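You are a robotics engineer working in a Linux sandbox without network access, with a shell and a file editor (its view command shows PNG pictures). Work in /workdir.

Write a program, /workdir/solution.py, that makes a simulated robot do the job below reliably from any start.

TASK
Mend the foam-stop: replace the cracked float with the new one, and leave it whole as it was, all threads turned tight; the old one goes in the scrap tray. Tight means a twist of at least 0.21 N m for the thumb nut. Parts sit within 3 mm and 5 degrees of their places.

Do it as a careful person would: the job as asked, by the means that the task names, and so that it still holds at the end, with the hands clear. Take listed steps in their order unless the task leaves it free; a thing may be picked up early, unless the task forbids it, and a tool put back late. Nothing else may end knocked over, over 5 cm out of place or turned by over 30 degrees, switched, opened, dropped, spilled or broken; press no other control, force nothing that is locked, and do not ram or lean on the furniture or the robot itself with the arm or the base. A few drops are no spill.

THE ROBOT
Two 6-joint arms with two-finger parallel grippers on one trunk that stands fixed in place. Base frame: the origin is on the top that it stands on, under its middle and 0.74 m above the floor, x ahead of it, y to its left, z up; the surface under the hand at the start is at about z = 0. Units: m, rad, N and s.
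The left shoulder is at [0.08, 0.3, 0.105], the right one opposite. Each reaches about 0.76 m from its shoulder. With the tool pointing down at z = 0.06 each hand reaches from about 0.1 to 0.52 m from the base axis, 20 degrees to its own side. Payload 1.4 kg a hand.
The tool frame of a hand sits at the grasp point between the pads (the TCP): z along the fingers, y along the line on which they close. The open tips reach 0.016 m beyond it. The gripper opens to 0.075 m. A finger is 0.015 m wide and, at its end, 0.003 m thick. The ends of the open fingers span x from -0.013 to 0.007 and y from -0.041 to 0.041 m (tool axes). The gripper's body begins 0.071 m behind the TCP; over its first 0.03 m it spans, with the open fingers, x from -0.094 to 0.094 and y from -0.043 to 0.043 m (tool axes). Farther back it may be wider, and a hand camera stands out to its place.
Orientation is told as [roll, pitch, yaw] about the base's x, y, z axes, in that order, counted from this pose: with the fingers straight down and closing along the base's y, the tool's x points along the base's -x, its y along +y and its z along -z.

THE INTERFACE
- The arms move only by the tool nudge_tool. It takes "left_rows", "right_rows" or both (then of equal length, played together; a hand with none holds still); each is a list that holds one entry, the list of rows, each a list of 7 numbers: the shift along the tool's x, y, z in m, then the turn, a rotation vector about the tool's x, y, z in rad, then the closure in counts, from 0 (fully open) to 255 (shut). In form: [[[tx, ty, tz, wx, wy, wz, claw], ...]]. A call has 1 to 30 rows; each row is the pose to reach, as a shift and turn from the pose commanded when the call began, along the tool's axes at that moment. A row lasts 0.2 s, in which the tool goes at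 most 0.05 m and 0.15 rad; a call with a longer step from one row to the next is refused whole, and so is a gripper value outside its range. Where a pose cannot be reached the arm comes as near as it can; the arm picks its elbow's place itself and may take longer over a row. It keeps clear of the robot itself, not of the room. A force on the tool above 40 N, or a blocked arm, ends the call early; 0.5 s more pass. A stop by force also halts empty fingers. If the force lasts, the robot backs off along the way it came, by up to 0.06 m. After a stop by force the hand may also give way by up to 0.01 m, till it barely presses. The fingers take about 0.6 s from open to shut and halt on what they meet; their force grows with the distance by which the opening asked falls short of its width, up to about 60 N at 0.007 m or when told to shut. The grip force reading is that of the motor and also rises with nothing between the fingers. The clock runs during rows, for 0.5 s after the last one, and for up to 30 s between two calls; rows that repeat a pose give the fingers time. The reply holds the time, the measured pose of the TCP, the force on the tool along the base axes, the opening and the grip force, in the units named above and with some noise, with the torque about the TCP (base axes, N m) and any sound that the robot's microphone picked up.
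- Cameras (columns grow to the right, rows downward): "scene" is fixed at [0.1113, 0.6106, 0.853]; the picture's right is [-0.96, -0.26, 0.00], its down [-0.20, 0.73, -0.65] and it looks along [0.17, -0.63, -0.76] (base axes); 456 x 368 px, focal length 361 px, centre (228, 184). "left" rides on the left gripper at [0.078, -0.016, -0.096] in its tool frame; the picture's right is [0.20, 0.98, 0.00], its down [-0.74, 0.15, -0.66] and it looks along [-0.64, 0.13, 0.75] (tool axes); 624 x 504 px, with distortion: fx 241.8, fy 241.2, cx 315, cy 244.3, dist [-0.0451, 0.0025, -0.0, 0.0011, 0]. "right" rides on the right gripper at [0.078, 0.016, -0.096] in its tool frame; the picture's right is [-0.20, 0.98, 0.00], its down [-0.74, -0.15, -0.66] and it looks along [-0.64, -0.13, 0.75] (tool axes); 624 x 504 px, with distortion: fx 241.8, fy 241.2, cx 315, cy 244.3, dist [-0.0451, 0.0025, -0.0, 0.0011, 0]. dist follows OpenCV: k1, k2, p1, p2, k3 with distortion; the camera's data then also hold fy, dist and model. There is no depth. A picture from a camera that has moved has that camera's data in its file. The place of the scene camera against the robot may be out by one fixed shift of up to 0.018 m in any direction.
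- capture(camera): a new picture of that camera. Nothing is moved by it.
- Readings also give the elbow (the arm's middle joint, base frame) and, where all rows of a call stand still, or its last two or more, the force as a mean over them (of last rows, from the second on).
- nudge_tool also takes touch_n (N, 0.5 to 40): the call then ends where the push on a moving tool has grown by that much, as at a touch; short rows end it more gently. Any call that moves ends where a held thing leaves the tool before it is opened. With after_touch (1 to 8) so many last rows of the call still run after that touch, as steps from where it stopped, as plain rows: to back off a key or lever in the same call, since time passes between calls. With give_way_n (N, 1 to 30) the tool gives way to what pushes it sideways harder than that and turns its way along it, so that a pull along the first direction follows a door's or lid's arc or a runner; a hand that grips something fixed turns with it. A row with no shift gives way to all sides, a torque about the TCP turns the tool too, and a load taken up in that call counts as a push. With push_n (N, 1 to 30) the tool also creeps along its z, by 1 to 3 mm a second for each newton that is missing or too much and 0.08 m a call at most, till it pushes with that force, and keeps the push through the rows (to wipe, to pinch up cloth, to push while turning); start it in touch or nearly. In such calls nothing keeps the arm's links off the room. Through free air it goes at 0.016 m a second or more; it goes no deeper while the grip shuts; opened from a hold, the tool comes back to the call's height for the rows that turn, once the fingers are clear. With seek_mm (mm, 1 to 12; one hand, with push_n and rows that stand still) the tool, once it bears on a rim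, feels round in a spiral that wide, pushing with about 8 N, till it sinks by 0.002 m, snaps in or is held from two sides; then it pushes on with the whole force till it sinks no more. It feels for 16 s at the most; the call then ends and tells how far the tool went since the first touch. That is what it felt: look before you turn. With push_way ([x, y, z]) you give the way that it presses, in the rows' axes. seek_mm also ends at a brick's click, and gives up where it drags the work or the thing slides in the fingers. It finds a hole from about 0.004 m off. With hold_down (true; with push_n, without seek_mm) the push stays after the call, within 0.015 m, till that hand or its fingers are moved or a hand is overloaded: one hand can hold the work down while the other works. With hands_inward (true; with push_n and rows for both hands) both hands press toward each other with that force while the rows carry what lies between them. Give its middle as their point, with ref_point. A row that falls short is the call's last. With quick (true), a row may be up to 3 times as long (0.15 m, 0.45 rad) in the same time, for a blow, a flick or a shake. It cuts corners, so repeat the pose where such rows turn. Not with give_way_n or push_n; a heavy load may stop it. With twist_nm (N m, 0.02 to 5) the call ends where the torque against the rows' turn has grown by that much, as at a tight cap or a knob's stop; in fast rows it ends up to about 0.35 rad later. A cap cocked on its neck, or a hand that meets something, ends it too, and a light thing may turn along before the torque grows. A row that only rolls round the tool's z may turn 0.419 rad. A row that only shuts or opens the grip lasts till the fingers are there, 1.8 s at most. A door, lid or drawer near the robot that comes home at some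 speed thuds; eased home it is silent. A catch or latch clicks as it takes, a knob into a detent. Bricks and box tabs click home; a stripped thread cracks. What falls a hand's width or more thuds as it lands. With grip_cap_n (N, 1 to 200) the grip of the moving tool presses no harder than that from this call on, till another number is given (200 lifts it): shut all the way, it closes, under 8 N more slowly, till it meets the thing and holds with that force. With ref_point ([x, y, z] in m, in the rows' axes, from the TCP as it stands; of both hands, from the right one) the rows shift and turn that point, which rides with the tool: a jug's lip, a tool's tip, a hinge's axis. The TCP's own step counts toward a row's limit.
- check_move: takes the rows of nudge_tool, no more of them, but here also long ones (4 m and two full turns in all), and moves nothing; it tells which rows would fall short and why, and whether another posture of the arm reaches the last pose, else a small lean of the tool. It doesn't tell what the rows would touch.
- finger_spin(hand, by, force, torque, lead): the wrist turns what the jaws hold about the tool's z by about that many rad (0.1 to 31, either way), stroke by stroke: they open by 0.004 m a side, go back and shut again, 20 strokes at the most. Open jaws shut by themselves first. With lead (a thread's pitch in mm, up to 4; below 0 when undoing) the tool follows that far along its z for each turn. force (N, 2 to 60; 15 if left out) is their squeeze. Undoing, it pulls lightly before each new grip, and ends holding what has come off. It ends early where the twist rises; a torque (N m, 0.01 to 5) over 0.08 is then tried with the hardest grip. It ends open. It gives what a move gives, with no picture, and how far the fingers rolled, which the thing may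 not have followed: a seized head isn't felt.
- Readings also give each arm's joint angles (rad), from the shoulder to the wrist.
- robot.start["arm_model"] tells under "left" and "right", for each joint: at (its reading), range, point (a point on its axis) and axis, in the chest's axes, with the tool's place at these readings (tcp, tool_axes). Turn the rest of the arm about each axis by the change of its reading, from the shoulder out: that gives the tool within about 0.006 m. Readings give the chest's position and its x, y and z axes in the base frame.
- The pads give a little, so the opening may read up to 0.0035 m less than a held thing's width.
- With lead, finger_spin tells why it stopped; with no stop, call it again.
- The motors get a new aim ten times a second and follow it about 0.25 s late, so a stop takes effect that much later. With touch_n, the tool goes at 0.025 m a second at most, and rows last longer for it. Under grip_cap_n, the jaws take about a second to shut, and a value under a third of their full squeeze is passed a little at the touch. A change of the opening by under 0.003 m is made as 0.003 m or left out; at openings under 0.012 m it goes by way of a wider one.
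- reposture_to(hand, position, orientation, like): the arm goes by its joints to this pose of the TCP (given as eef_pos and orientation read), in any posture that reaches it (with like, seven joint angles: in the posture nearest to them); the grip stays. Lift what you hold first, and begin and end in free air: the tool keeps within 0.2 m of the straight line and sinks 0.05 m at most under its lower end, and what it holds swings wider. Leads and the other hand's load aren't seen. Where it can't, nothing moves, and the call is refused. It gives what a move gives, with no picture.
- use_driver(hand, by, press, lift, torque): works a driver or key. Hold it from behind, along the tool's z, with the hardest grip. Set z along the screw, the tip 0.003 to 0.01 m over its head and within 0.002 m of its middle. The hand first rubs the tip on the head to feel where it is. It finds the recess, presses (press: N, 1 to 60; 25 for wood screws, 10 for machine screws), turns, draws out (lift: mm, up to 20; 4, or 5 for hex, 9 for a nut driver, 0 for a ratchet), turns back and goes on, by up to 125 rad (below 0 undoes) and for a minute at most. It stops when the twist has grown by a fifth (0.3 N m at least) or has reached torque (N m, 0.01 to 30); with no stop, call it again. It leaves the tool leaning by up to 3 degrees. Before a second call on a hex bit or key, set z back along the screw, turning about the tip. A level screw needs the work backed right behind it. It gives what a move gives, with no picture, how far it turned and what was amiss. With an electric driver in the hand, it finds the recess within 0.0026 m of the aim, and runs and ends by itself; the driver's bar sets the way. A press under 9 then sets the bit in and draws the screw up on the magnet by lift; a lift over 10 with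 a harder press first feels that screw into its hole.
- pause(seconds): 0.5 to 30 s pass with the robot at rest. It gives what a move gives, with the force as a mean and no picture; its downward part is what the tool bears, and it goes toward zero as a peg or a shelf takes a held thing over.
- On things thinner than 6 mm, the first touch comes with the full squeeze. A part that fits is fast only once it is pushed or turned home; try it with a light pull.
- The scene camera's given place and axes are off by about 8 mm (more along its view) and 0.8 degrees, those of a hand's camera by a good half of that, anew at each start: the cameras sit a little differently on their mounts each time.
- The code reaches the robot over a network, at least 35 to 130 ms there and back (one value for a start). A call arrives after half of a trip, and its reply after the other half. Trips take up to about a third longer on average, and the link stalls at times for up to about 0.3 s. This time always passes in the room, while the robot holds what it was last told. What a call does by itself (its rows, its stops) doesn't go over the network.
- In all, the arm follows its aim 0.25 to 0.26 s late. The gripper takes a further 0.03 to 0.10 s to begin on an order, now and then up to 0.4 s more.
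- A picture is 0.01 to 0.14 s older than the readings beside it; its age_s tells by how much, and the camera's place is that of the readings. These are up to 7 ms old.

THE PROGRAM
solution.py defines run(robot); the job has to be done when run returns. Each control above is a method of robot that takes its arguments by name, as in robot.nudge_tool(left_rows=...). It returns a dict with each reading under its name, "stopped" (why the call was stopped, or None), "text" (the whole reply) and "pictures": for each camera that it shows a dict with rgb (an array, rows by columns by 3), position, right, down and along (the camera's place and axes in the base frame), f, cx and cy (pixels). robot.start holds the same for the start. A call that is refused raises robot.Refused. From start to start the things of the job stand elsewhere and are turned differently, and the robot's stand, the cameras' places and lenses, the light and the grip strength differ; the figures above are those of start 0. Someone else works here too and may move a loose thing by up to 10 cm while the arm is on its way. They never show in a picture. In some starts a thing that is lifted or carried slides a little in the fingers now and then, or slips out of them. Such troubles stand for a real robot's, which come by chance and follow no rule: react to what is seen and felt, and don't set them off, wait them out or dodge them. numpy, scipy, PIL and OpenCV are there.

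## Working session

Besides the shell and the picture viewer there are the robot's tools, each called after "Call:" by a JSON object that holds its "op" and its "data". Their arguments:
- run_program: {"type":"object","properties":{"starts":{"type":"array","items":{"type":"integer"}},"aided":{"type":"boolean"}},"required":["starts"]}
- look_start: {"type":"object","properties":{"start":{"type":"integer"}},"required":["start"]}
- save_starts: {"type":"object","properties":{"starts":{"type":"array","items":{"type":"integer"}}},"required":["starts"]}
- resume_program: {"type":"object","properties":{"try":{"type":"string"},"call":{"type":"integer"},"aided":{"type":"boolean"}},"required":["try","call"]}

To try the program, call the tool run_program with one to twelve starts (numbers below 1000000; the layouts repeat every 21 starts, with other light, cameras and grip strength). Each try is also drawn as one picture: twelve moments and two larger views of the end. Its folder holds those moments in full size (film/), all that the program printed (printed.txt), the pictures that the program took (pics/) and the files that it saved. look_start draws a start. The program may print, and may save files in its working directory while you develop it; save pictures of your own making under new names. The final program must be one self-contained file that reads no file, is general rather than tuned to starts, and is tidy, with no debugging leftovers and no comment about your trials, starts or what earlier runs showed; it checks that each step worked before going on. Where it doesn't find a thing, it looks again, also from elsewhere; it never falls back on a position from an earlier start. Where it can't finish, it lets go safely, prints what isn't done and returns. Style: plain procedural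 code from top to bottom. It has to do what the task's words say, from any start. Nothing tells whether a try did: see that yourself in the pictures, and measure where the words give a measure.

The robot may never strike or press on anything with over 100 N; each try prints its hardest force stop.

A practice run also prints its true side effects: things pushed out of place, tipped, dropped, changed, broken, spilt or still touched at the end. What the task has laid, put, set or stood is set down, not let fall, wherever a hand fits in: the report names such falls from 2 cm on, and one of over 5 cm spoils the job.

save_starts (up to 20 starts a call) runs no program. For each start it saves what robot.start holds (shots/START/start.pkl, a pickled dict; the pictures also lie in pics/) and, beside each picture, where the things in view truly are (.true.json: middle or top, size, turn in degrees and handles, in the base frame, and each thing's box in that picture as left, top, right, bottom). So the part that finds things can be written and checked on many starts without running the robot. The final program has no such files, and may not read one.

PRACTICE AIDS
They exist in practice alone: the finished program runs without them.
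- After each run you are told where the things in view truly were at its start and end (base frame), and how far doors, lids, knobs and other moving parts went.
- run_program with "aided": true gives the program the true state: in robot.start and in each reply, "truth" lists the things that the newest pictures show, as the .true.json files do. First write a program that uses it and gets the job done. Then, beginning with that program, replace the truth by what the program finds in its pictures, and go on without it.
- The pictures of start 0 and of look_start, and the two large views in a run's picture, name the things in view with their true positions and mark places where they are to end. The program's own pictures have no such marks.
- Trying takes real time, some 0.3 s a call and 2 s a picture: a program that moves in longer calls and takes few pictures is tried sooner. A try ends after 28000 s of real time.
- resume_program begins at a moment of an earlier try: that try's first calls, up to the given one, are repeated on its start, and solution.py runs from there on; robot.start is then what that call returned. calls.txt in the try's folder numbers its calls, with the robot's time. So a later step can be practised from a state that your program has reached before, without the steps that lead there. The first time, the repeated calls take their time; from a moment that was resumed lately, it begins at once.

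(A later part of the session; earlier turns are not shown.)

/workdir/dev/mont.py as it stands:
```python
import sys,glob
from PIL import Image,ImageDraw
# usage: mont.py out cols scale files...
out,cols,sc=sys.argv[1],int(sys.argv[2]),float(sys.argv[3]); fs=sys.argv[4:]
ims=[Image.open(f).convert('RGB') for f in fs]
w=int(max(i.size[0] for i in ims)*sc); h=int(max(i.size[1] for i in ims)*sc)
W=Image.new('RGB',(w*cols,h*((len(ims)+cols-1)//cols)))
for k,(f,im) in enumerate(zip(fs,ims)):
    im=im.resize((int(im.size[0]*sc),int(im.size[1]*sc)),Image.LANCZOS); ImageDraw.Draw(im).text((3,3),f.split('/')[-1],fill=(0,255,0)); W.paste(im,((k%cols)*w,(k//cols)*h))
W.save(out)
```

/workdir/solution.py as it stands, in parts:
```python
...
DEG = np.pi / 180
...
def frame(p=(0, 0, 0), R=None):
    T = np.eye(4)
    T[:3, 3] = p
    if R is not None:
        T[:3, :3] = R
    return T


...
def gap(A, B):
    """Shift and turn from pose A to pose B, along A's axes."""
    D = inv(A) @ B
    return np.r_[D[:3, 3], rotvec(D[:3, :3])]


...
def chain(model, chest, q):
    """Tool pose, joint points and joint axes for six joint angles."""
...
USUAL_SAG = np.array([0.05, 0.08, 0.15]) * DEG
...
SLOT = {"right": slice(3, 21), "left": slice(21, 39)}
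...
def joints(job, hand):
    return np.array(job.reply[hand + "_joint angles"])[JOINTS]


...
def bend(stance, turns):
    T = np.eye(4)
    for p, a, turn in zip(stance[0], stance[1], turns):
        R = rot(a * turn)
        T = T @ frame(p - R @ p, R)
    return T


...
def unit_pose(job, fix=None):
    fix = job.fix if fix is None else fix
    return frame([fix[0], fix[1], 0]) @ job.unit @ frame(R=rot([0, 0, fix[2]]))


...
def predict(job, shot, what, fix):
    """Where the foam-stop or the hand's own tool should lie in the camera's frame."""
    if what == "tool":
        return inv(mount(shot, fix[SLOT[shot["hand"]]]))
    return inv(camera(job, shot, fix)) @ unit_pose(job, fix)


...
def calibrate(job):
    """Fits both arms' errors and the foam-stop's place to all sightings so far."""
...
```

```bash
cd /workdir/runs; cut -c1-230 015_start2/log.txt
```

```text
[{'name': 'new float', 'centre': [0.363, -0.302, 0.02], 'size': [0.033, 0.033, 0.04], 'yaw': 174.0, 'tilt': 0, 'foot_top_z': [0.0, 0.04]}, {'name': 'clear chamber', 'centre': [0.295, -0.152, 0.087], 'size': [0.053, 0.053, 0.09], '
t=113 start right [ 284.17 -158.06  173.55] tilt 9.0 y_z 0.5 open 0.0309 grip 24.2 F [-0.6, 0.3, 0.1] M [0.06, 0.04, -0.05] None
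       [('thumb nu', [0.295, -0.152, 0.164], 70.0, 0)]
t=114 pull right [ 283.97 -157.74  173.57] tilt 8.9 y_z 0.5 open 0.0309 grip 23.4 F [-0.7, -1.2, -0.2] M [0.0, 0.01, 0.04] stopped in row 3 (right hand): the force on the tool changed by as much as was asked; the commanded pose no
       [('thumb nu', [0.295, -0.152, 0.164], 71.0, 0)]
t=116 pull right [ 283.78 -158.14  174.84] tilt 8.6 y_z 0.5 open 0.0309 grip 23.8 F [0.4, 0.3, -0.7] M [0.02, -0.01, -0.03] None
       [('thumb nu', [0.295, -0.152, 0.165], 71.0, 0)]
       [('thumb nu', [0.295, -0.152, 0.164], 71.0, 0)]
       [('thumb nu', [0.295, -0.152, 0.164], 71.0, 0)]
       [('thumb nu', [0.295, -0.152, 0.164], 71.0, 0)]
t=126 turn right [ 285.85 -159.14  167.59] tilt 0.5 y_z 0.5 open 0.0311 grip 23.6 F [-0.9, 1.6, -0.5] M [-0.03, -0.04, -0.01] None
       [('thumb nu', [0.295, -0.152, 0.166], 82.0, 0)]
t=126 turn right [ 286.01 -158.93  168.88] tilt 0.7 y_z 0.5 open 0.0311 grip 23.0 F [-1.3, 0.6, -0.6] M [0.04, -0.01, -0.03] None
       [('thumb nu', [0.295, -0.153, 0.167], 93.0, 1)]
t=127 turn right [ 285.97 -158.69  168.89] tilt 0.7 y_z 0.5 open 0.0311 grip 23.4 F [0.1, 0.9, 0.7] M [-0.02, 0.04, 0.01] None
       [('thumb nu', [0.295, -0.153, 0.167], 105.0, 1)]
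t=128 turn right [ 286.25 -158.51  168.92] tilt 0.7 y_z 0.4 open 0.0311 grip 23.3 F [0.3, 0.6, -0.7] M [0.04, 0.0, 0.0] None
       [('thumb nu', [0.295, -0.153, 0.167], 116.0, 1)]
t=129 turn right [ 286.12 -158.62  169.07] tilt 0.9 y_z 0.5 open 0.0311 grip 23.0 F [-2.0, 1.2, 0.3] M [0.0, 0.01, -0.01] None
       [('thumb nu', [0.295, -0.153, 0.167], 127.0, 1)]
t=130 turn right [ 286.18 -158.45  169.49] tilt 0.8 y_z 0.5 open 0.0311 grip 23.2 F [-1.0, -0.3, -0.3] M [-0.01, -0.01, -0.05] None
       [('thumb nu', [0.296, -0.152, 0.167], 139.0, 1)]
t=131 turn right [ 286.16 -158.29  169.12] tilt 0.5 y_z 0.3 open 0.0311 grip 23.4 F [0.1, 0.6, -0.1] M [0.03, 0.04, -0.04] None
       [('thumb nu', [0.296, -0.152, 0.167], 150.0, 1)]
t=132 turn right [ 285.76 -158.16  169.25] tilt 0.4 y_z 0.2 open 0.0311 grip 23.1 F [-0.5, -0.2, 0.9] M [0.03, 0.03, 0.01] None
       [('thumb nu', [0.296, -0.152, 0.167], 162.0, 0)]
t=133 turn right [ 285.98 -158.39  169.6 ] tilt 0.2 y_z 0.1 open 0.0311 grip 23.5 F [0.2, 1.6, 0.9] M [-0.04, 0.04, -0.02] None
       [('thumb nu', [0.296, -0.152, 0.167], 173.0, 0)]
t=134 turn right [ 285.47 -158.09  169.3 ] tilt 0.5 y_z 0.3 open 0.0311 grip 23.7 F [-1.2, 0.9, 0.5] M [-0.05, 0.02, 0.03] None
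       [('thumb nu', [0.296, -0.152, 0.167], -176.0, 1)]
t=135 turn right [ 285.26 -158.39  168.86] tilt 0.2 y_z 0.1 open 0.0311 grip 23.4 F [-2.2, 0.6, 0.3] M [0.0, -0.01, -0.01] None
       [('thumb nu', [0.296, -0.152, 0.166], -164.0, 0)]
t=136 turn right [ 284.88 -158.45  168.53] tilt 0.3 y_z 0.1 open 0.0311 grip 23.5 F [-2.3, 0.8, 0.0] M [0.02, -0.03, 0.02] None
       [('thumb nu', [0.295, -0.152, 0.166], -152.0, 1)]
t=137 turn right [ 284.84 -158.95  167.35] tilt 0.5 y_z 0.3 open 0.0311 grip 23.6 F [-0.8, 0.1, -0.4] M [0.01, -0.02, -0.03] None
       [('thumb nu', [0.295, -0.152, 0.164], -141.0, 1)]
t=138 turn right [ 284.65 -159.21  167.12] tilt 0.1 y_z -0.0 open 0.0311 grip 23.1 F [-0.8, 0.4, 0.6] M [-0.05, 0.04, -0.06] None
       [('thumb nu', [0.295, -0.152, 0.164], -129.0, 1)]
t=139 pull right [ 286.94 -159.83  175.25] tilt 0.6 y_z -0.5 open 0.0311 grip 23.3 F [-1.7, -1.0, -1.3] M [0.01, 0.02, 0.03] None
       [('thumb nu', [0.297, -0.152, 0.172], -129.0, 1)]
```

```bash
cd /workdir; cat dev/crop.py; ls runs/012_start3/pics | head -60 | tr '\n' ' '; python3 - <<'EOF'
from PIL import Image
a=Image.open('/workdir/runs/012_start3/film/'+sorted(__import__('os').listdir('/workdir/runs/012_start3/film'))[7]); print(a.size)
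fs=sorted(__import__('os').listdir('/workdir/runs/012_start3/film'))
W=Image.new('RGB',(1500,1000))
for k,(i,box) in enumerate([(7,(0.3,0.15,0.8,0.65)),(8,(0.45,0.15,0.95,0.65)),(9,(0.5,0.0,1.0,0.5)),(3,(0.4,0.1,0.9,0.6))]):
    im=Image.open('/workdir/runs/012_start3/film/'+fs[i]).convert('RGB'); w,h=im.size
    im=im.crop((int(box[0]*w),int(box[1]*h),int(box[2]*w),int(box[3]*h))).resize((620,500),Image.LANCZOS).point(lambda v:255*(v/255)**0.6)
    W.paste(im,((k%2)*620,(k//2)*500))
W.crop((0,0,1240,1000)).save('/tmp/m.png')
EOF
```

```text
import sys
from PIL import Image
# usage: crop.py out scale file:x0,y0,x1,y1 ...   (turned upright)
out,sc=sys.argv[1],float(sys.argv[2]); ims=[]
for a in sys.argv[3:]:
    f,b=a.split(':'); b=[int(v) for v in b.split(',')]
    im=Image.open(f).convert('RGB').crop(b); im=im.resize((int(im.size[0]*sc),int(im.size[1]*sc)),Image.BICUBIC)
    if 'scene' not in f and 'film' not in f: im=im.rotate(180)
    ims.append(im)
W=Image.new('RGB',(sum(i.size[0] for i in ims),max(i.size[1] for i in ims))); x=0
for i in ims: W.paste(i,(x,0)); x+=i.size[0]
W.save(out)
000_left.json 000_left.png 000_right.json 000_right.png 000_scene.json 000_scene.png 003_right.json 003_right.png 006_right.json 006_right.png 008_right.json 008_right.png 010_right.json 010_right.png 013_right.json 013_right.png 015_right.json 015_right.png 018_right.json 018_right.png 093_right.json 093_right.png 099_right.json 099_right.png 104_right.json 104_right.png 112_right.json 112_right.png 118_right.json 118_right.png 122_right.json 122_right.png 133_right.json 133_right.png 140_right.json 140_right.png 146_left.json 146_left.png 148_left.json 148_left.png 150_left.json 150_left.png 153_left.json 153_left.png 161_left.json 161_left.png 163_left.json 163_left.png 172_left.json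 172_left.png 181_right.json 181_right.png 191_right.json 191_right.png 202_right.json 202_right.png 206_right.json 206_right.png 215_right.json 215_right.png (640, 400)
```

View /tmp/m.png

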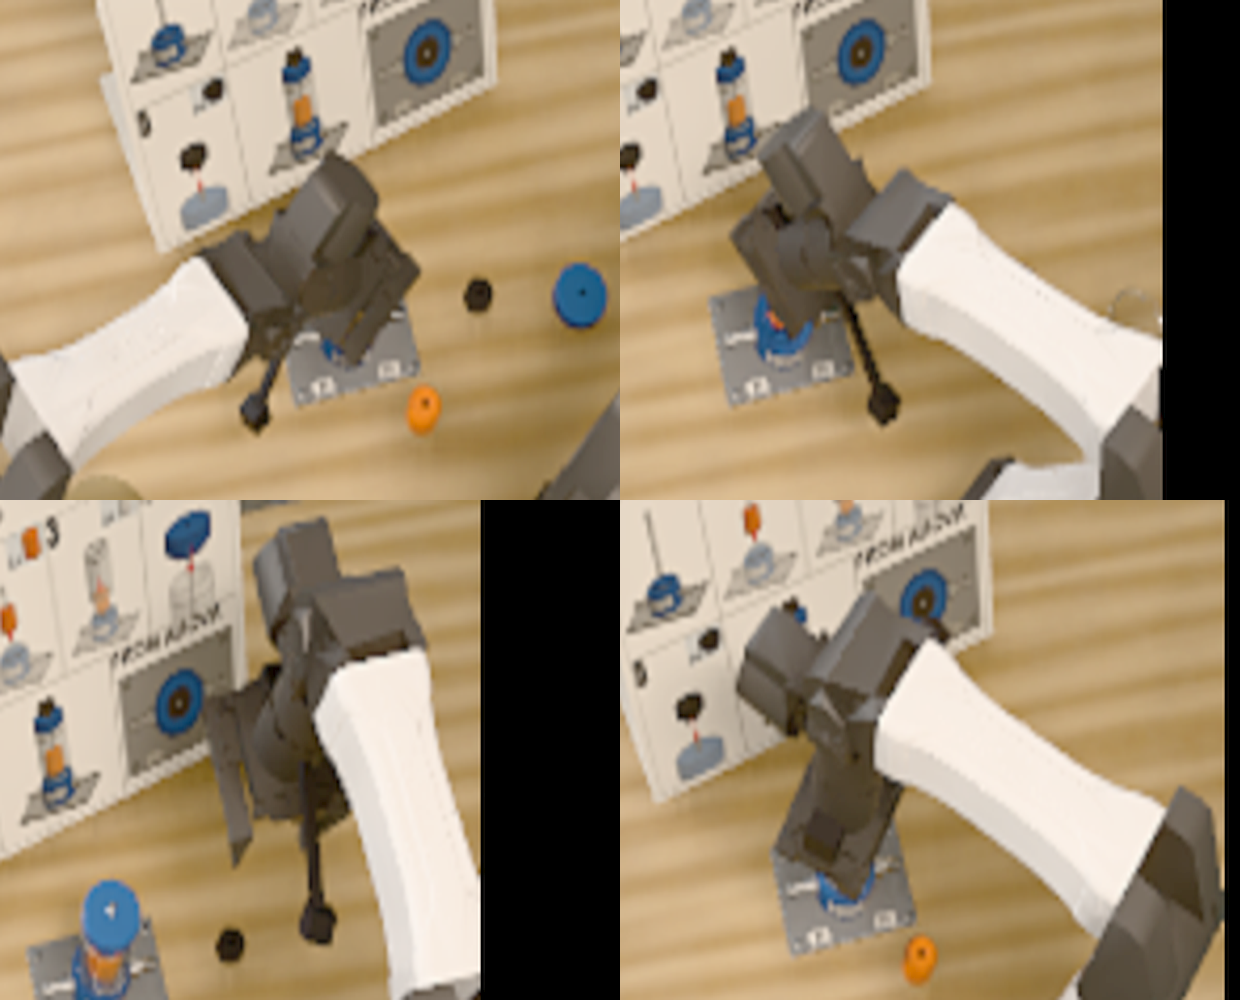

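```bash
cd /workdir/runs; ls 013_start13/pics/*.png | tail -6; ls 013_start15/pics/*.png | tail -3;  python3 ../dev/mont.py /tmp/m.png 2 1.1 $(ls 013_start13/pics/*right.png | tail -1) $(ls 013_start13/pics/*scene.png | tail -1) $(ls 013_start15/pics/*right.png | tail -1) $(ls 013_start8/pics/*right.png | tail -1)
```

```text
013_start13/pics/132_scene.png
013_start13/pics/133_right.png
013_start13/pics/134_left.png
013_start13/pics/136_scene.png
013_start13/pics/137_right.png
013_start13/pics/138_left.png
013_start15/pics/097_scene.png
013_start15/pics/098_right.png
013_start15/pics/099_left.png
```

View /tmp/m.png

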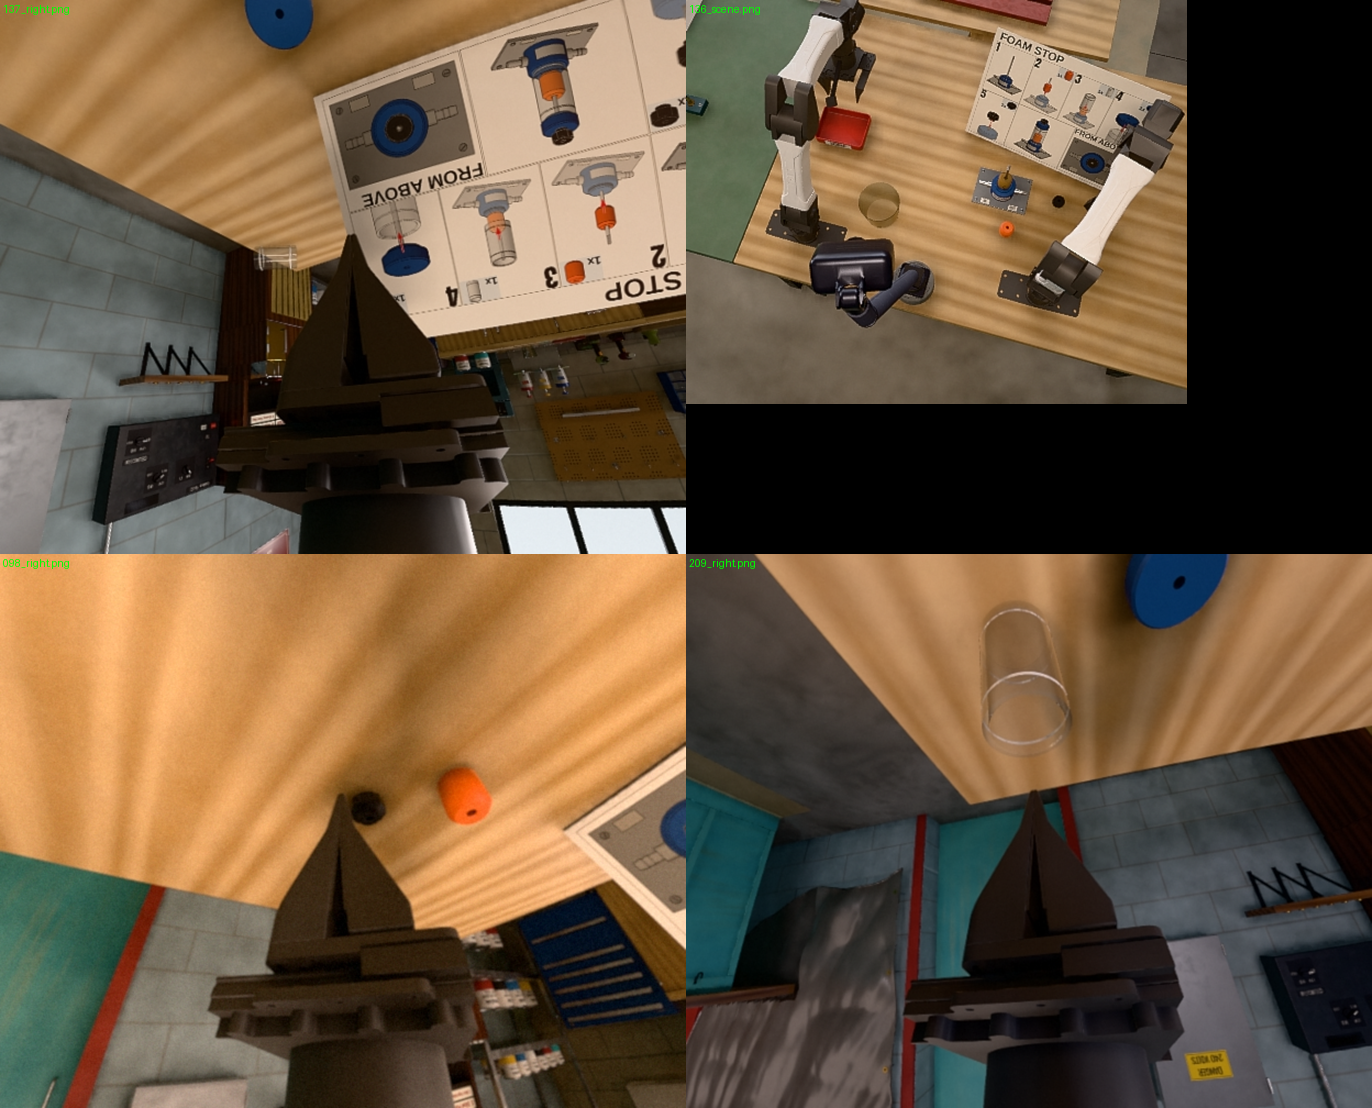

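```bash
cd /workdir/runs; for s in 4 5 7 9 12 16; do echo "=== $s"; grep -E "in hand|seen at|found|TWIST|SEATED|SHORT|STOPPED|bare|turn |tray|seated" 013_start$s/log.txt | grep -v "^  fit" | cut -c1-110 | tr -s ' ' | tr '\n' ';' | sed 's/in hand shift/IH/g; s/TRUE scrap tray/T/g'; echo; done
```

```text
=== 4
 found new float [ 286.81 -371.15 0.65];KEPT found t 19.6; IH [-1.46 -0.09 0.64 0.01 0.86 -0. ]; bare [ 234.54 -457.25 0. ] 290 0.0 [-0.33 0.12]; IH [-0.86 -0.38 -0.02 0.02 0.31 -0. ]; bare [ 144.12 -519.39 0. ] 262 0.0 [-0.34 0.12]; IH [-0.11 0.11 0.09 0.01 -0.82 -0. ]; bare [ 359.9 -300. 0. ] 237 0.0 [-0.31 0.11]; tray [ 0.37 0.35 -0. ]; T [0.354, 0.353, 0.015] yaw -92.0 tilt 0; in tray [0.37 0.35 0. ]; turn 0.0 clear 0.034802499514712176;new float seen at [ 285.58 -373.39 0.93]; IH [ 0. 0.32 -0.03 -0.17 -0.87 -0. ]; seated new float [-0.26 -0.42 0.63]; turn 0.0 clear 0.03905477878304639;chamber seen at [ 363.41 -306.05 -0.84]; IH [-0.24 0.16 0.56 0.04 -0.6 0. ]; seated chamber [ 0.38 -0.19 1.16]; turn 0.0 clear 0.03934680118417902;cover seen at [ 141.33 -519.59 2.72]; IH [-0.56 -0.11 -0.12 -0.28 -0.51 0. ]; seated cover [ 0.23 -0.02 -0.07]; turn 0.0 clear 0.15923803451261742;thumb nut seen at [ 233.15 -459.93 -0.05]; IH [-1.25 0.43 2.51 -0.18 0.01 -0. ]; IH [-0.68 0.25 0.08 -0.11 0.55 -0. ]; IH [-0.4 0.18 0.63 -0.07 0.34 -0. ]; IH [-0.5 -0.02 -0.07 0.02 0.57 -0. ];TWIST 0.3900944289995071; seated thumb nut [-0.1 -0.07 -1.51];NUT SEATED True;
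=== 5
 found new float [ 279.33 -236.68 0.41];KEPT found t 21.1; IH [-1.7 -0.31 0.16 0.08 1.5 0. ]; bare [ 292.31 -336.96 0. ] 278 0.0 [-0.43 0.16]; IH [-0.71 -0.19 0.67 -0.23 0.12 0. ]; bare [ 250.32 -438.33 0. ] 245 0.0 [-0.43 0.16]; IH [-0.25 -0.77 1.53 -0.15 -2. 0. ]; bare [ 166.89 -509.59 0. ] 228 0.0 [-0.45 0.16]; tray [ 0.43 0.34 -0. ]; T [0.431, 0.332, 0.015] yaw -93.0 tilt 0; in tray [0.43 0.34 0. ]; turn 0.0 clear 0.03350418937424422;new float seen at [ 277.02 -240.61 1.43]; IH [ 2.14 0.68 -0.08 -0.34 -0.72 -0. ]; seated new float [-0.43 -0.81 0.75]; turn 0.0 clear 0.04718212861751182;chamber seen at [ 163.01 -513.05 -0.39];t=300 STOPPED right [ 164.26 -512.06 164.84] tilt 25.5 y_z -0.1 open 0.0403 grip 0.1 F [0.1, 0.0, -0.4] M [0.;scene [('new float', [0.296, -0.102, 0.07], 0), ('clear chamber', [0.173, -0.511, 0.045], 0), ('chamber cover';right [('new float', [0.296, -0.102, 0.07], 0), ('clear chamber', [0.173, -0.511, 0.045], 0), ('chamber cover';left [('new float', [0.296, -0.102, 0.07], 0), ('clear chamber', [0.173, -0.511, 0.045], 0), ('chamber cover',;scene [('new float', [0.296, -0.102, 0.07], 0), ('clear chamber', [0.173, -0.511, 0.045], 0), ('chamber cover';right [('new float', [0.296, -0.102, 0.07], 0), ('clear chamber', [0.173, -0.511, 0.045], 0), ('chamber cover';left [('new float', [0.296, -0.102, 0.07], 0), ('clear chamber', [0.173, -0.511, 0.045], 0), ('chamber cover',;
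=== 7
 found new float [ 157.21 -425.55 0.93];KEPT found t 24.3; IH [-2.94 -0.01 2.57 0.02 0.25 -0. ]; bare [ 294.9 -300. 0. ] 280 0.02142857142857143 [-0.44 0.15]; IH [-1.54 -0.53 0.91 0. -0.27 0. ]; bare [ 269.29 -406.69 0. ] 255 0.011764705882352941 [-0.44 0.15]; IH [-0.31 -0.74 1.32 -0.08 -1.89 -0. ]; bare [ 132.52 -523.5 0. ] 231 0.0 [-0.38 0.14]; tray [ 0.43 0.25 -0. ]; T [0.427, 0.248, 0.015] yaw -110.0 tilt 0; in tray [0.43 0.25 0. ]; turn -29.999999999999996 clear 0.04139674220524562;new float seen at [ 157.91 -422.36 3.5 ]; IH [-0.19 0.25 -0.54 -0.09 -1.64 -0. ]; seated new float [-0.7 -0.29 -0.44]; turn 0.0 clear 0.0913821632978671;chamber seen at [ 133.28 -525.37 -0.2 ]; IH [-0.07 0.02 1.18 -0.07 -0.73 0. ]; seated chamber [-0.19 0.22 -0.39]; turn 0.0 clear 0.037685863780760026;cover seen at None; found cover [ 324.37 -403.47 0.48]; turn 0.0 clear 0.03708141721335598;cover seen at [ 324.91 -402.61 0.62]; IH [-0.79 0.16 0.83 -0.11 -0.05 -0. ]; seated cover [-0.23 0.13 0.33]; turn 0.0 clear 0.028270673165353172;thumb nut seen at [ 295.51 -299.01 -0.21]; IH [-1.57 0.35 3.11 -0.14 0.24 -0. ]; IH [-0.07 0.33 0.66 -0.14 0.61 -0. ]; IH [-1.11 -0.12 0.23 0.06 0.31 -0. ]; IH [-0.44 -0.06 0.29 0.04 0.43 0. ];TWIST 0.43176227613562906; seated thumb nut [-0.02 -0.43 0.35];NUT SEATED False;
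=== 9
 found new float [ 223.34 -281.39 0.85];KEPT found t 17.9; IH [-1.12 0.46 -0.09 -0.13 1.04 -0. ]; bare [ 286.89 -360.82 0. ] 284 0.0 [-0.32 0.11]; IH [-0.97 0.68 0.45 -0.11 0.15 -0. ]; bare [ 234.54 -457.25 0. ] 249 0.0 [-0.32 0.11]; IH [-0.68 0.25 0.12 -0.12 -1.35 0. ]; bare [ 144.12 -519.39 0. ] 223 0.0 [-0.35 0.11]; tray [ 0.34 0.25 -0. ]; T [0.338, 0.245, 0.015] yaw -70.0 tilt 0; in tray [0.35 0.25 0. ]; turn -29.999999999999996 clear 0.04860909525601237;new float seen at [ 222.2 -279.52 1.93]; IH [-0.11 0.61 -0.34 -0.32 -0.31 -0. ]; seated new float [-0.7 -0.56 -0.12]; turn 0.0 clear 0.04680559795632132;chamber seen at [ 147.81 -522.83 -0.14]; IH [ 0.57 -0.54 0.55 -0.53 -0.55 -0. ]; seated chamber [-0.05 0.12 -0.36]; turn 0.0 clear 0.037501800074789066;cover seen at [ 236.43 -457.69 0.6 ]; IH [ 0.32 -0.11 0.48 -0.43 -0.01 -0. ]; seated cover [ 0.27 -0.01 -0.22]; turn 0.0 clear 0.07166637474222164;thumb nut seen at [ 287.46 -359.42 -0.9 ]; IH [-1.16 0.42 1.32 -0.24 2.31 -0. ];TWIST 0.3795964221443736; seated thumb nut [-0.32 0.16 0.05];NUT SEATED True;
=== 12
 found new float [ 183.54 -191.07 0.46];KEPT found t 18.6; IH [-1.33 0.35 0.41 -0.1 0.58 0. ]; bare [ 295. -299.9 0. ] 294 0.05782312925170068 [-0.47 0.15]; IH [-1.8 -0.33 1.02 0.13 0.65 -0. ]; bare [ 286.99 -360.72 0. ] 306 0.058823529411764705 [-0.46 0.15]; IH [ 0.57 0.28 -0.61 -0.08 -0.27 0. ]; bare [ 263.52 -417.4 0. ] 308 0.0 [-0.45 0.15]; IH [-1. 0.19 0.59 -0.1 -0.15 -0. ]; bare [ 295. -299.9 0. ] 273 0.10256410256410256 [-0.46 0.15]; IH [ 0.1 0.1 -0.01 0.06 0.02 0. ]; bare [ 187.99 -496.99 0. ] 283 0.0035335689045936395 [-0.43 0.14]; IH [ 0.89 0.34 -0.49 -0.19 -0.51 -0. ]; bare [ 295. -299.9 0. ] 248 0.0 [-0.47 0.15]; tray None; T [0.366, 0.28, 0.015] yaw -82.0 tilt 0; tray [ 0.37 0.28 -0. ]; T [0.366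, 0.28, 0.015] yaw -82.0 tilt 0; in tray [0.38 0.28 0. ]; turn -29.999999999999996 clear 0.04493471234745176;new float seen at [ 183.03 -191.03 2.48]; IH [ 0.26 0.43 -0.03 -0.07 -1.49 -0. ]; seated new float [-0.68 -0.45 1.7 ]; turn 0.0 clear 0.04683679554166777;chamber seen at [ 295.87 -301.37 -0.79]; IH [ 1.29 0.02 -0.06 -0.03 -2.95 -0. ]; seated chamber [-0.12 0.22 -0.67]; turn 0.0 clear 0.03826273878985634;cover seen at [ 186.07 -497.44 1.78]; IH [ 0.41 -0.06 0.1 -0.36 -0.17 0. ]; seated cover [-0. -0.03 0.28]; turn 0.0 clear 0.1273876729734247;thumb nut seen at [ 262.89 -420.4 0.31]; IH [-0.41 0.29 1.16 -0.12 1.26 0. ];TWIST 0.38239160050967924; seated thumb nut [ 0.03 -0.36 -0.16];NUT SEATED True;
=== 16
 found new float [ 192.15 -256.71 -0.03];KEPT found t 17.5; IH [-2.51 -0. 0.54 -0.07 1.88 -0. ]; bare [ 295.2 -299.9 0. ] 291 0.13058419243986255 [-0.4 0.13]; IH [-1.12 0.01 1.82 0.02 -0.59 -0. ]; bare [ 287.19 -360.72 0. ] 302 0.0695364238410596 [-0.41 0.14]; IH [ 0.66 -0.15 -1.11 0.06 1.06 0. ]; bare [ 263.72 -417.4 0. ] 299 0.023411371237458192 [-0.41 0.14]; IH [-0.8 -0.09 0.83 -0.32 -0.27 -0. ]; bare [ 295.2 -299.9 0. ] 261 0.06513409961685823 [-0.41 0.14]; IH [ 0.05 -0.3 0.02 0.13 0.46 0. ]; bare [ 188.19 -496.99 0. ] 262 0.007633587786259542 [-0.45 0.15]; IH [ 0.63 -0.08 0.09 -0.12 -0.9 -0. ]; bare [ 295.2 -299.9 0. ] 240 0.004166666666666667 [-0.37 0.13]; tray [ 0.42 0.31 -0. ]; T [0.423, 0.302, 0.015] yaw -96.0 tilt 0; in tray [0.43 0.31 0. ]; turn -29.999999999999996 clear 0.023986536128475778;new float seen at [ 189.2 -253.83 1.01]; IH [ 0.8 -0.27 -1.37 -0.11 0.77 -0. ]; seated new float [-0.55 -0.33 0.8 ]; turn 0.0 clear 0.044785124960236636;chamber seen at [ 296.68 -295.48 -0.81]; IH [ 0.26 -0.34 0.82 -0.01 -1.01 0. ]; seated chamber [0.3 0.02 1.72]; turn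 0.0 clear 0.03839480625092198;cover seen at [ 190.47 -493.71 2.05]; IH [ 0.4 0.03 -0.28 -0.1 -0.2 -0. ]; seated cover [ 0.34 0.06 -0.26]; turn 0.0 clear 0.11777965623245328;thumb nut seen at [ 264.38 -414.12 -0.54]; IH [-1.35 -0.04 2.59 -0.03 2.57 0. ]; IH [-1.06 0.22 0.38 -0.11 0.65 0. ]; IH [-0.92 0.15 0.08 -0.07 0.73 0. ]; IH [-0.25 -0.04 0.81 0. 0.61 -0. ];TWIST 0.3824612855340189; seated thumb nut [-0.14 0.3 -0.49];NUT SEATED True;
```

```bash
cd /workdir/runs; for s in 4 7 16; do echo "=== $s"; sed -n '/thumb nut seen at/,/stroke/p' 013_start$s/log.txt | grep -v "     off" | cut -c1-170; done; tail -5 013_start7/log.txt
```

```text
=== 4
thumb nut seen at [ 233.15 -459.93   -0.05]
     TRUE thumb nut [0.249, -0.45, 0.01] yaw 61.0 tilt 0
t=296 feel 20.4 right [ 232.35 -459.08   21.76] tilt 9.0 y_z 0.2 open 0.0623 grip 0.1 F [0.3, 0.0, 0.3] M [0.03, -0.01, -0.02] None
t=299 shut on thumb nut right [ 231.52 -459.17   19.28] tilt 9.1 y_z -0.1 open 0.0307 grip 21.2 F [0.6, 0.2, -0.7] M [-0.05, 0.0, -0.04] None
  fit 53 unit [(0.83, 245)]
  fit 54 held thumb nut [(0.58, 31)]
     in hand shift [-1.25  0.43  2.51 -0.18  0.01 -0.  ]
     TRUE thumb nut [0.297, -0.152, 0.184] yaw 135.0 tilt 1
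t=310 feel 168.7 right [ 290.86 -161.38  181.22] tilt 11.4 y_z -0.0 open 0.0307 grip 21.5 F [0.1, 0.2, 0.2] M [0.0, 0.03, 0.02] stopped in row 3 (right hand): the force o
  fit 55 unit [(0.85, 252)]
  fit 56 held thumb nut [(0.63, 33)]
     in hand shift [-0.68  0.25  0.08 -0.11  0.55 -0.  ]
     TRUE thumb nut [0.297, -0.151, 0.178] yaw 136.0 tilt 1
t=314 feel 168.7 right [ 290.8  -162.97  182.06] tilt 11.3 y_z 0.1 open 0.0307 grip 21.5 F [-1.3, 0.2, -0.5] M [0.01, -0.01, -0.01] stopped in row 3 (right hand): the for
  fit 57 unit [(0.85, 255)]
  fit 58 held thumb nut [(0.64, 34)]
     in hand shift [-0.4   0.18  0.63 -0.07  0.34 -0.  ]
     TRUE thumb nut [0.298, -0.151, 0.175] yaw 135.0 tilt 1
t=319 feel 167.9 right [ 293.49 -160.54  181.52] tilt 12.0 y_z 0.2 open 0.0307 grip 21.3 F [0.2, 0.1, -0.2] M [-0.01, 0.0, -0.01] stopped in row 3 (right hand): the force
  fit 59 unit [(0.85, 259)]
  fit 60 held thumb nut [(0.62, 33)]
     in hand shift [-0.5  -0.02 -0.07  0.02  0.57 -0.  ]
     TRUE thumb nut [0.299, -0.151, 0.177] yaw 136.0 tilt 1
t=324 feel 168.1 right [ 289.66 -162.08  173.05] tilt 10.5 y_z 0.4 open 0.0307 grip 20.5 F [1.0, 0.3, 1.6] M [0.0, 0.11, -0.03] stopped in row 2 (right hand): the force o
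t=325 feel 168.1 right [ 289.66 -161.89  172.87] tilt 10.5 y_z 0.4 open 0.0306 grip 20.9 F [0.1, 0.0, 1.0] M [0.12, 0.03, 0.02] stopped in row 2 (right hand): the force o
t=336 stroke -1.90..1.90 right [ 291.78 -160.82  164.49] tilt 0.1 y_z 0.1 open 0.0311 grip 17.5 F [2.1, 0.1, 1.8] M [-0.06, 0.18, 0.03] None
=== 7
thumb nut seen at [ 295.51 -299.01   -0.21]
     TRUE thumb nut [0.3, -0.295, 0.01] yaw 102.0 tilt 0
t=322 feel 20.2 right [ 295.15 -299.18   20.21] tilt 8.7 y_z 0.2 open 0.0627 grip 0.0 F [-0.7, 0.8, 0.2] M [-0.01, 0.0, -0.03] None
t=325 shut on thumb nut right [ 294.28 -299.31   18.39] tilt 8.8 y_z -0.3 open 0.0306 grip 25.7 F [-0.7, 0.0, 0.2] M [-0.02, 0.01, -0.01] None
  fit 53 unit [(0.82, 242)]
  fit 54 held thumb nut [(0.59, 33)]
     in hand shift [-1.57  0.35  3.11 -0.14  0.24 -0.  ]
     TRUE thumb nut [0.297, -0.151, 0.184] yaw 134.0 tilt 0
t=334 feel 167.2 right [ 293.36 -154.83  180.81] tilt 10.6 y_z -0.2 open 0.0306 grip 26.6 F [-0.7, -0.2, -0.6] M [-0.02, -0.02, 0.04] stopped in row 3 (right hand): the f
  fit 55 unit [(0.83, 252)]
  fit 56 held thumb nut [(0.55, 30)]
     in hand shift [-0.07  0.33  0.66 -0.14  0.61 -0.  ]
     TRUE thumb nut [0.298, -0.15, 0.177] yaw 134.0 tilt 0
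t=339 feel 166.8 right [ 293.55 -156.07  180.56] tilt 11.2 y_z 0.2 open 0.0306 grip 26.3 F [-0.5, -0.1, 0.1] M [0.01, 0.02, -0.02] stopped in row 3 (right hand): the forc
  fit 57 unit [(0.82, 251)]
  fit 58 held thumb nut [(0.65, 36)]
     in hand shift [-1.11 -0.12  0.23  0.06  0.31 -0.  ]
     TRUE thumb nut [0.297, -0.15, 0.176] yaw 134.0 tilt 1
t=345 feel 166.5 right [ 296.84 -154.53  180.7 ] tilt 11.5 y_z -0.3 open 0.0306 grip 25.7 F [1.6, 0.3, 0.9] M [0.0, 0.0, -0.05] stopped in row 3 (right hand): the force o
  fit 59 unit [(0.83, 254)]
  fit 60 held thumb nut [(0.6, 33)]
     in hand shift [-0.44 -0.06  0.29  0.04  0.43  0.  ]
     TRUE thumb nut [0.299, -0.151, 0.176] yaw 134.0 tilt 1
t=350 feel 166.2 right [ 292.87 -156.05  172.35] tilt 9.8 y_z -0.3 open 0.0306 grip 25.5 F [1.8, -1.0, -0.9] M [0.17, 0.25, 0.0] stopped in row 3 (right hand): the force 
t=351 feel 166.2 right [ 293.26 -156.45  172.24] tilt 9.8 y_z -0.2 open 0.0305 grip 26.2 F [-0.2, -0.3, -0.6] M [-0.05, -0.03, 0.0] stopped in row 2 (right hand): the for
t=363 stroke -1.89..1.89 right [ 295.19 -155.23  165.13] tilt 0.2 y_z 0.1 open 0.031 grip 19.4 F [1.8, 0.0, 3.3] M [-0.1, 0.15, 0.04] None
=== 16
thumb nut seen at [ 264.38 -414.12   -0.54]
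     TRUE thumb nut [0.262, -0.414, 0.01] yaw 49.0 tilt 0
t=318 feel 19.9 right [ 264.17 -413.09   19.61] tilt 9.2 y_z 0.1 open 0.0619 grip 0.0 F [0.0, 0.2, 0.3] M [0.02, 0.03, -0.03] None
t=321 shut on thumb nut right [ 264.11 -413.48   18.75] tilt 9.1 y_z -0.3 open 0.0307 grip 21.9 F [0.2, -0.8, -0.5] M [-0.03, 0.0, -0.01] None
  fit 54 unit [(0.84, 253)]
  fit 55 held thumb nut [(0.91, 52)]
     in hand shift [-1.35 -0.04  2.59 -0.03  2.57  0.  ]
     TRUE thumb nut [0.246, -0.152, 0.183] yaw 116.0 tilt 1
t=331 feel 168.8 right [ 246.05 -152.79  177.56] tilt 11.9 y_z -0.5 open 0.0307 grip 22.8 F [-0.7, -0.7, -1.0] M [-0.04, 0.0, -0.01] stopped in row 3 (right hand): the fo
  fit 56 unit [(0.84, 251)]
  fit 57 held thumb nut [(0.89, 50)]
     in hand shift [-1.06  0.22  0.38 -0.11  0.65  0.  ]
     TRUE thumb nut [0.247, -0.149, 0.182] yaw 116.0 tilt 3
t=336 feel 168.4 right [ 246.97 -153.32  180.42] tilt 14.5 y_z 0.1 open 0.0307 grip 22.0 F [-0.3, -0.8, -0.6] M [0.0, 0.0, -0.02] stopped in row 3 (right hand): the force
  fit 58 unit [(0.83, 253)]
  fit 59 held thumb nut [(0.89, 50)]
     in hand shift [-0.92  0.15  0.08 -0.07  0.73  0.  ]
     TRUE thumb nut [0.247, -0.15, 0.178] yaw 116.0 tilt 3
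t=341 feel 168.3 right [ 247.32 -152.83  181.  ] tilt 14.0 y_z -0.2 open 0.0307 grip 21.3 F [-1.1, -0.9, 0.1] M [0.01, -0.01, -0.02] stopped in row 3 (right hand): the fo
  fit 60 unit [(0.83, 248)]
  fit 61 held thumb nut [(0.86, 48)]
     in hand shift [-0.25 -0.04  0.81  0.    0.61 -0.  ]
     TRUE thumb nut [0.25, -0.148, 0.178] yaw 116.0 tilt 3
t=346 feel 167.6 right [ 245.57 -153.47  172.95] tilt 13.9 y_z -0.0 open 0.0307 grip 22.2 F [0.3, -0.4, 0.3] M [-0.01, 0.02, -0.04] stopped in row 2 (right hand): the for
t=347 feel 167.6 right [ 246.17 -153.86  172.54] tilt 14.0 y_z -0.0 open 0.0307 grip 21.8 F [-1.2, 0.1, 4.2] M [0.0, 0.03, 0.01] None
t=360 stroke -1.89..1.88 right [ 247.32 -152.88  164.84] tilt 1.0 y_z -0.3 open 0.0312 grip 16.6 F [-1.0, -0.1, 0.5] M [-0.03, 0.0, 0.08] None
  fit 61 unit [(0.82, 241)]
  fit 62 seated thumb nut [(0.36, 24)]
     seated thumb nut [-0.02 -0.43  0.35]
     TRUE thumb nut [0.295, -0.152, 0.158] yaw 94.0 tilt 0
NUT SEATED False
```

```bash
cd /workdir/runs; ls 013_start7/*nut.jpg 013_start12/*held_thumb_nut.jpg 013_start4/*held_thumb_nut.jpg; python3 - <<'EOF'
from PIL import Image
import glob
fs=sorted(glob.glob('013_start7/*held_thumb_nut.jpg'))[1:3]+sorted(glob.glob('013_start4/*held_thumb_nut.jpg'))[1:2]+sorted(glob.glob('013_start7/*seated_thumb_nut.jpg'))+sorted(glob.glob('013_start12/*held_thumb_nut.jpg'))[:2]
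W=Image.new('RGB',(1500,1000))
for k,f in enumerate(fs):
    im=Image.open(f); b=(480,220,800,540) if k<4 else (380,100,880,600)
    W.paste(im.crop(b).resize((500,500),Image.LANCZOS).point(lambda v:255*(v/255)**0.7),((k%3)*500,(k//3)*500))
W.save('/tmp/m.png')
EOF
```

```text
013_start12/d017_held_thumb_nut.jpg
013_start12/d018_held_thumb_nut.jpg
013_start12/d019_held_thumb_nut.jpg
013_start12/d057_held_thumb_nut.jpg
013_start4/d019_held_thumb_nut.jpg
013_start4/d054_held_thumb_nut.jpg
013_start4/d056_held_thumb_nut.jpg
013_start4/d058_held_thumb_nut.jpg
013_start4/d060_held_thumb_nut.jpg
013_start7/d017_held_thumb_nut.jpg
013_start7/d018_thumb_nut.jpg
013_start7/d052_thumb_nut.jpg
013_start7/d054_held_thumb_nut.jpg
013_start7/d056_held_thumb_nut.jpg
013_start7/d058_held_thumb_nut.jpg
013_start7/d060_held_thumb_nut.jpg
013_start7/d062_seated_thumb_nut.jpg
```

View /tmp/m.png

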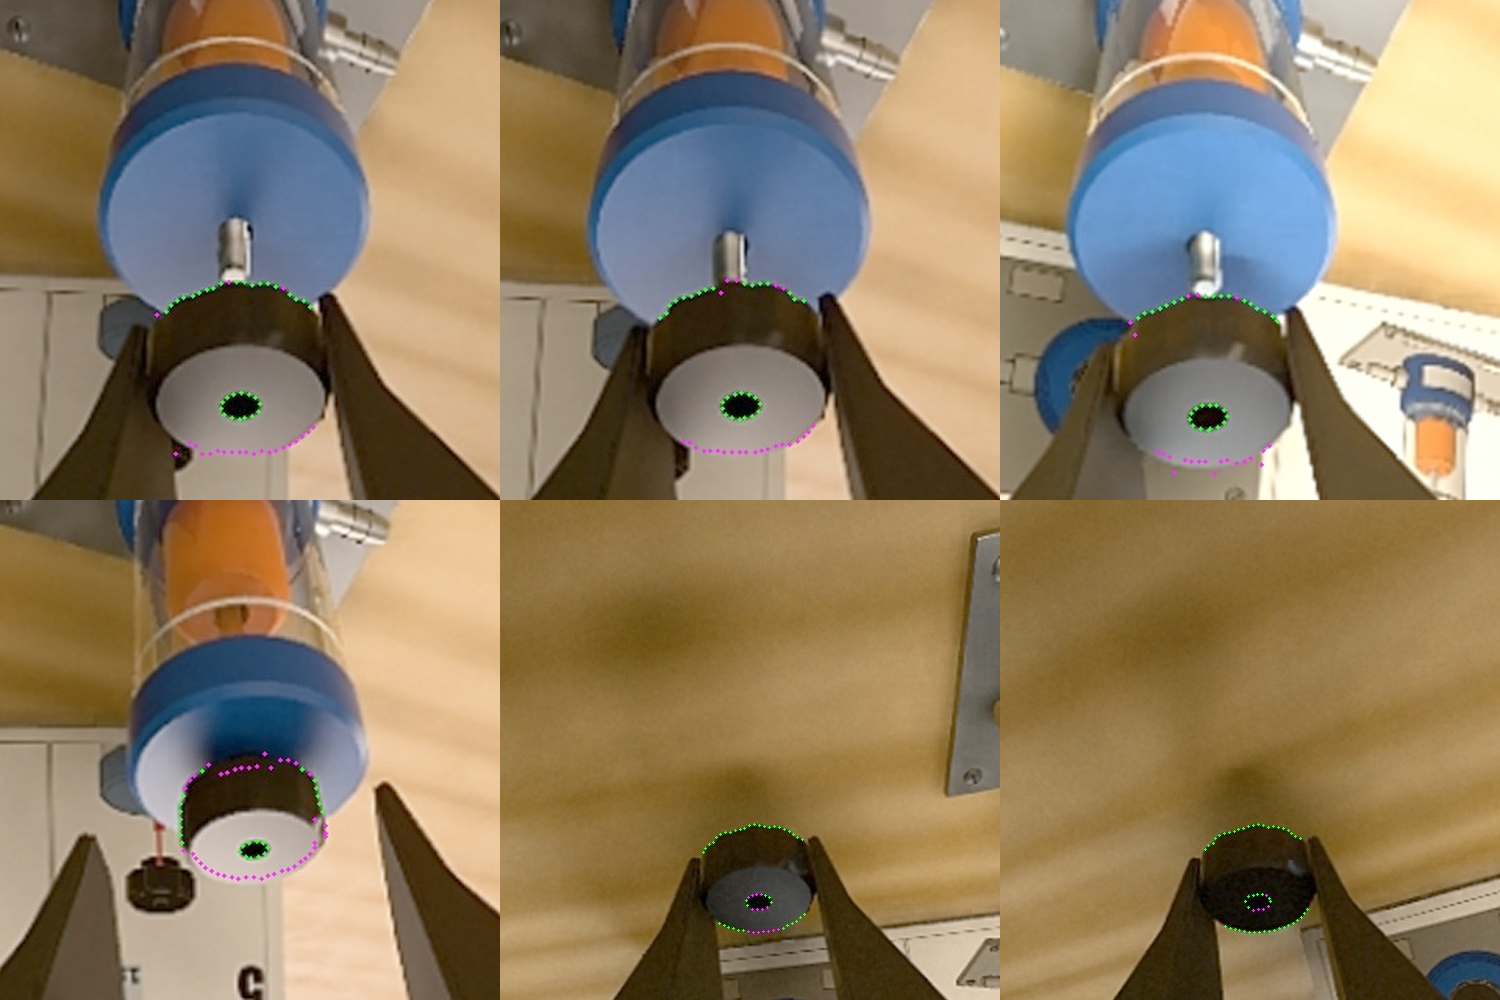

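```bash
cd /workdir/dev; cat > k4.py <<'EOF'
import pickle,glob,sys,re,os
sys.path.insert(0,'/workdir')
import solution as S
from solution import *
F={'1':(295,-102),'5':(295,-102),'16':(245,-152)}
def correction(stance, fix):
    turns = fix[:6].copy()
    turns[1:4] += (USUAL_SAG + fix[12:15]) * stance[2]
    return frame(fix[15:18] - stance[3] @ fix[:6]) @ bend(stance, turns)
S.correction=correction
for d1,df in [(0.7,0.002),(0.4,0.002),(0.4,0.003)]:
  E=[];E2=[];Y=[]
  for d in sorted(glob.glob('/workdir/runs/01[23]_start*')):
    n=d.split('start')[1]
    f=d+'/apart.pkl' if os.path.exists(d+'/apart.pkl') else d+'/found.pkl'
    job=SimpleNamespace(**pickle.load(open(f,'rb')))
    job.reply=pickle.load(open('/workdir/shots/%s/start.pkl'%n,'rb'))
    lever={}
    for h in SLOT:
        T,P,A=chain(job.model[h],job.chest,joints(job,h)); lever[h]=np.cross(A,T[:3,3]-P).T
        dd=job.doubt[SLOT[h]]; dd[:3]=np.array([d1,d1,d1*1.2])*DEG; dd[15:18]=df
    for s in job.sightings: s[0]['stance']=tuple(s[0]['stance'][:3])+(lever[s[0]['hand']],)
    true=np.r_[F.get(n,(295,-152)),0]/1000
    allS=job.sightings
    for use,out in ((['right'],E),(['right','left'],E2)):
        job.sightings=[s for s in allS if s[0]['hand'] in use]
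        for k in range(3):
            for s in job.sightings: s[0]['known']=False
            calibrate(job)
        U=unit_pose(job); yaw=np.arctan2(U[1,0],U[0,0]); yaw-=round(yaw/(np.pi/2))*np.pi/2
        chi=[ (lambda m:m@s[3]@m)(gap(predict(job,s[0],s[1],job.fix),s[2])) for s in job.sightings]
        out.append(np.r_[(U[:2,3]-true[:2])*1000,yaw/DEG,np.mean(chi)])
    if d1==0.7: print(n,E[-1],E2[-1],job.fix[SLOT['right']][:6]/DEG,job.fix[SLOT['left']][:6]/DEG,job.fix[SLOT['left']][15:]*1000)
  print(d1,df,np.mean(E,0),np.std(E,0),np.mean(E2,0),np.std(E2,0))
EOF
python3 k4.py
```

```text
1 [ 6.84  3.63 -1.52  2.49] [ 1.96  0.91 -0.33  2.15] [ 1.09 -0.08  0.21  1.67  3.44 -2.15] [-0.05 -0.3   0.52 -0.58  0.74 -2.18] [ 0.93  0.69 -0.43]
3 [ 2.15  0.22 -0.37  1.69] [ 1.19  0.06 -0.36  1.53] [-0.01 -0.12 -0.21  0.07  0.33 -3.12] [-0.76 -0.13  0.31  0.15 -1.89 -0.86] [ 0.63  0.09 -1.12]
11 [ 1.37  1.43 -0.83  1.35] [ 1.37  1.43 -0.83  1.35] [-0.06 -0.34  0.85  3.02  2.19 -2.92] [0. 0. 0. 0. 0. 0.] [0. 0. 0.]
12 [-0.11  0.25  0.17  0.93] [ 1.3   0.95 -0.26  2.55] [-0.35 -0.12  0.22 -0.53  0.14  1.88] [ 0.02  0.07  0.01 -1.65  1.19 -2.85] [-0.32 -0.09 -0.89]
13 [ 0.71  1.62 -0.36  1.71] [ 0.71  1.62 -0.36  1.71] [-0.02  0.09  0.18  0.09  1.26 -1.64] [0. 0. 0. 0. 0. 0.] [0. 0. 0.]
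15 [ 2.95  2.46 -1.32  1.03] [ 2.95  2.46 -1.32  1.03] [ 0.04 -0.55  0.12 -1.3   3.82  0.26] [0. 0. 0. 0. 0. 0.] [0. 0. 0.]
16 [ 2.3   0.92 -0.51  1.8 ] [ 1.68 -0.22 -0.23  1.8 ] [ 0.29 -0.4   0.09 -0.87  1.66  0.62] [ 0.44 -0.16  0.1   1.91  1.66  1.06] [ 0.    0.81 -0.22]
2 [ 3.74  1.51 -1.72  1.98] [ 3.74  1.51 -1.72  1.98] [-0.03  0.18  0.2   3.04  2.44 -1.6 ] [0. 0. 0. 0. 0. 0.] [0. 0. 0.]
4 [ 2.   -0.73 -0.77  1.97] [ 1.84 -0.41 -0.57  2.05] [ 0.13  0.11 -0.01  2.73  1.89 -0.45] [ 0.37 -0.12 -0.11 -3.49  1.72 -3.92] [-0.15 -0.54 -1.17]
5 [ 0.06 -2.63  0.35  2.79] [ 0.62 -2.1   0.13  2.58] [-0.18  0.07  0.18  0.41 -1.4   2.6 ] [-0.27 -0.21  0.08 -2.01  0.76 -1.67] [ 0.06 -0.16 -1.21]
6 [ 0.48  1.83 -0.4   1.6 ] [ 0.23  0.01 -0.24  1.62] [ 0.18 -0.27  0.14 -2.16  1.11 -0.73] [ 0.4  -0.44  0.4   2.31  2.45  1.16] [-0.11  1.35 -0.62]
7 [ 2.66  2.53 -0.9   1.99] [ 1.2   1.39 -0.44  1.94] [ 0.43 -0.02 -0.14  0.62  2.56  0.21] [ 0.04 -0.39  0.2   0.04  0.98  2.32] [ 0.31  0.4  -0.39]
8 [-0.59 -1.66  0.6   1.29] [ 1.02 -1.18  0.09  1.7 ] [-0.42 -0.22  0.27  0.25 -1.62  2.24] [-0.05  0.2   0.6  -0.39  1.24 -1.  ] [-0.32  0.21 -0.25]
9 [-0.01  0.85 -0.18  1.61] [ 0.43  0.29 -0.14  1.61] [ 0.02  0.02 -0.23 -1.29  0.47 -2.22] [ 0.5  -0.13  0.1  -0.52  2.32  0.71] [-0.37  0.45 -0.43]
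0.7 0.002 [ 1.75  0.87 -0.55  1.73] [1.9  1.63 0.66 0.49] [ 1.45  0.48 -0.47  1.83] [0.93 1.18 0.49 0.41]
0.4 0.002 [ 1.63  0.91 -0.55  1.74] [1.88 1.64 0.65 0.49] [ 1.33  0.43 -0.48  1.86] [1.   1.28 0.51 0.4 ]
0.4 0.003 [ 1.5   0.92 -0.55  1.74] [1.88 1.64 0.65 0.48] [ 1.23  0.33 -0.49  1.84] [0.97 1.33 0.52 0.4 ]
```

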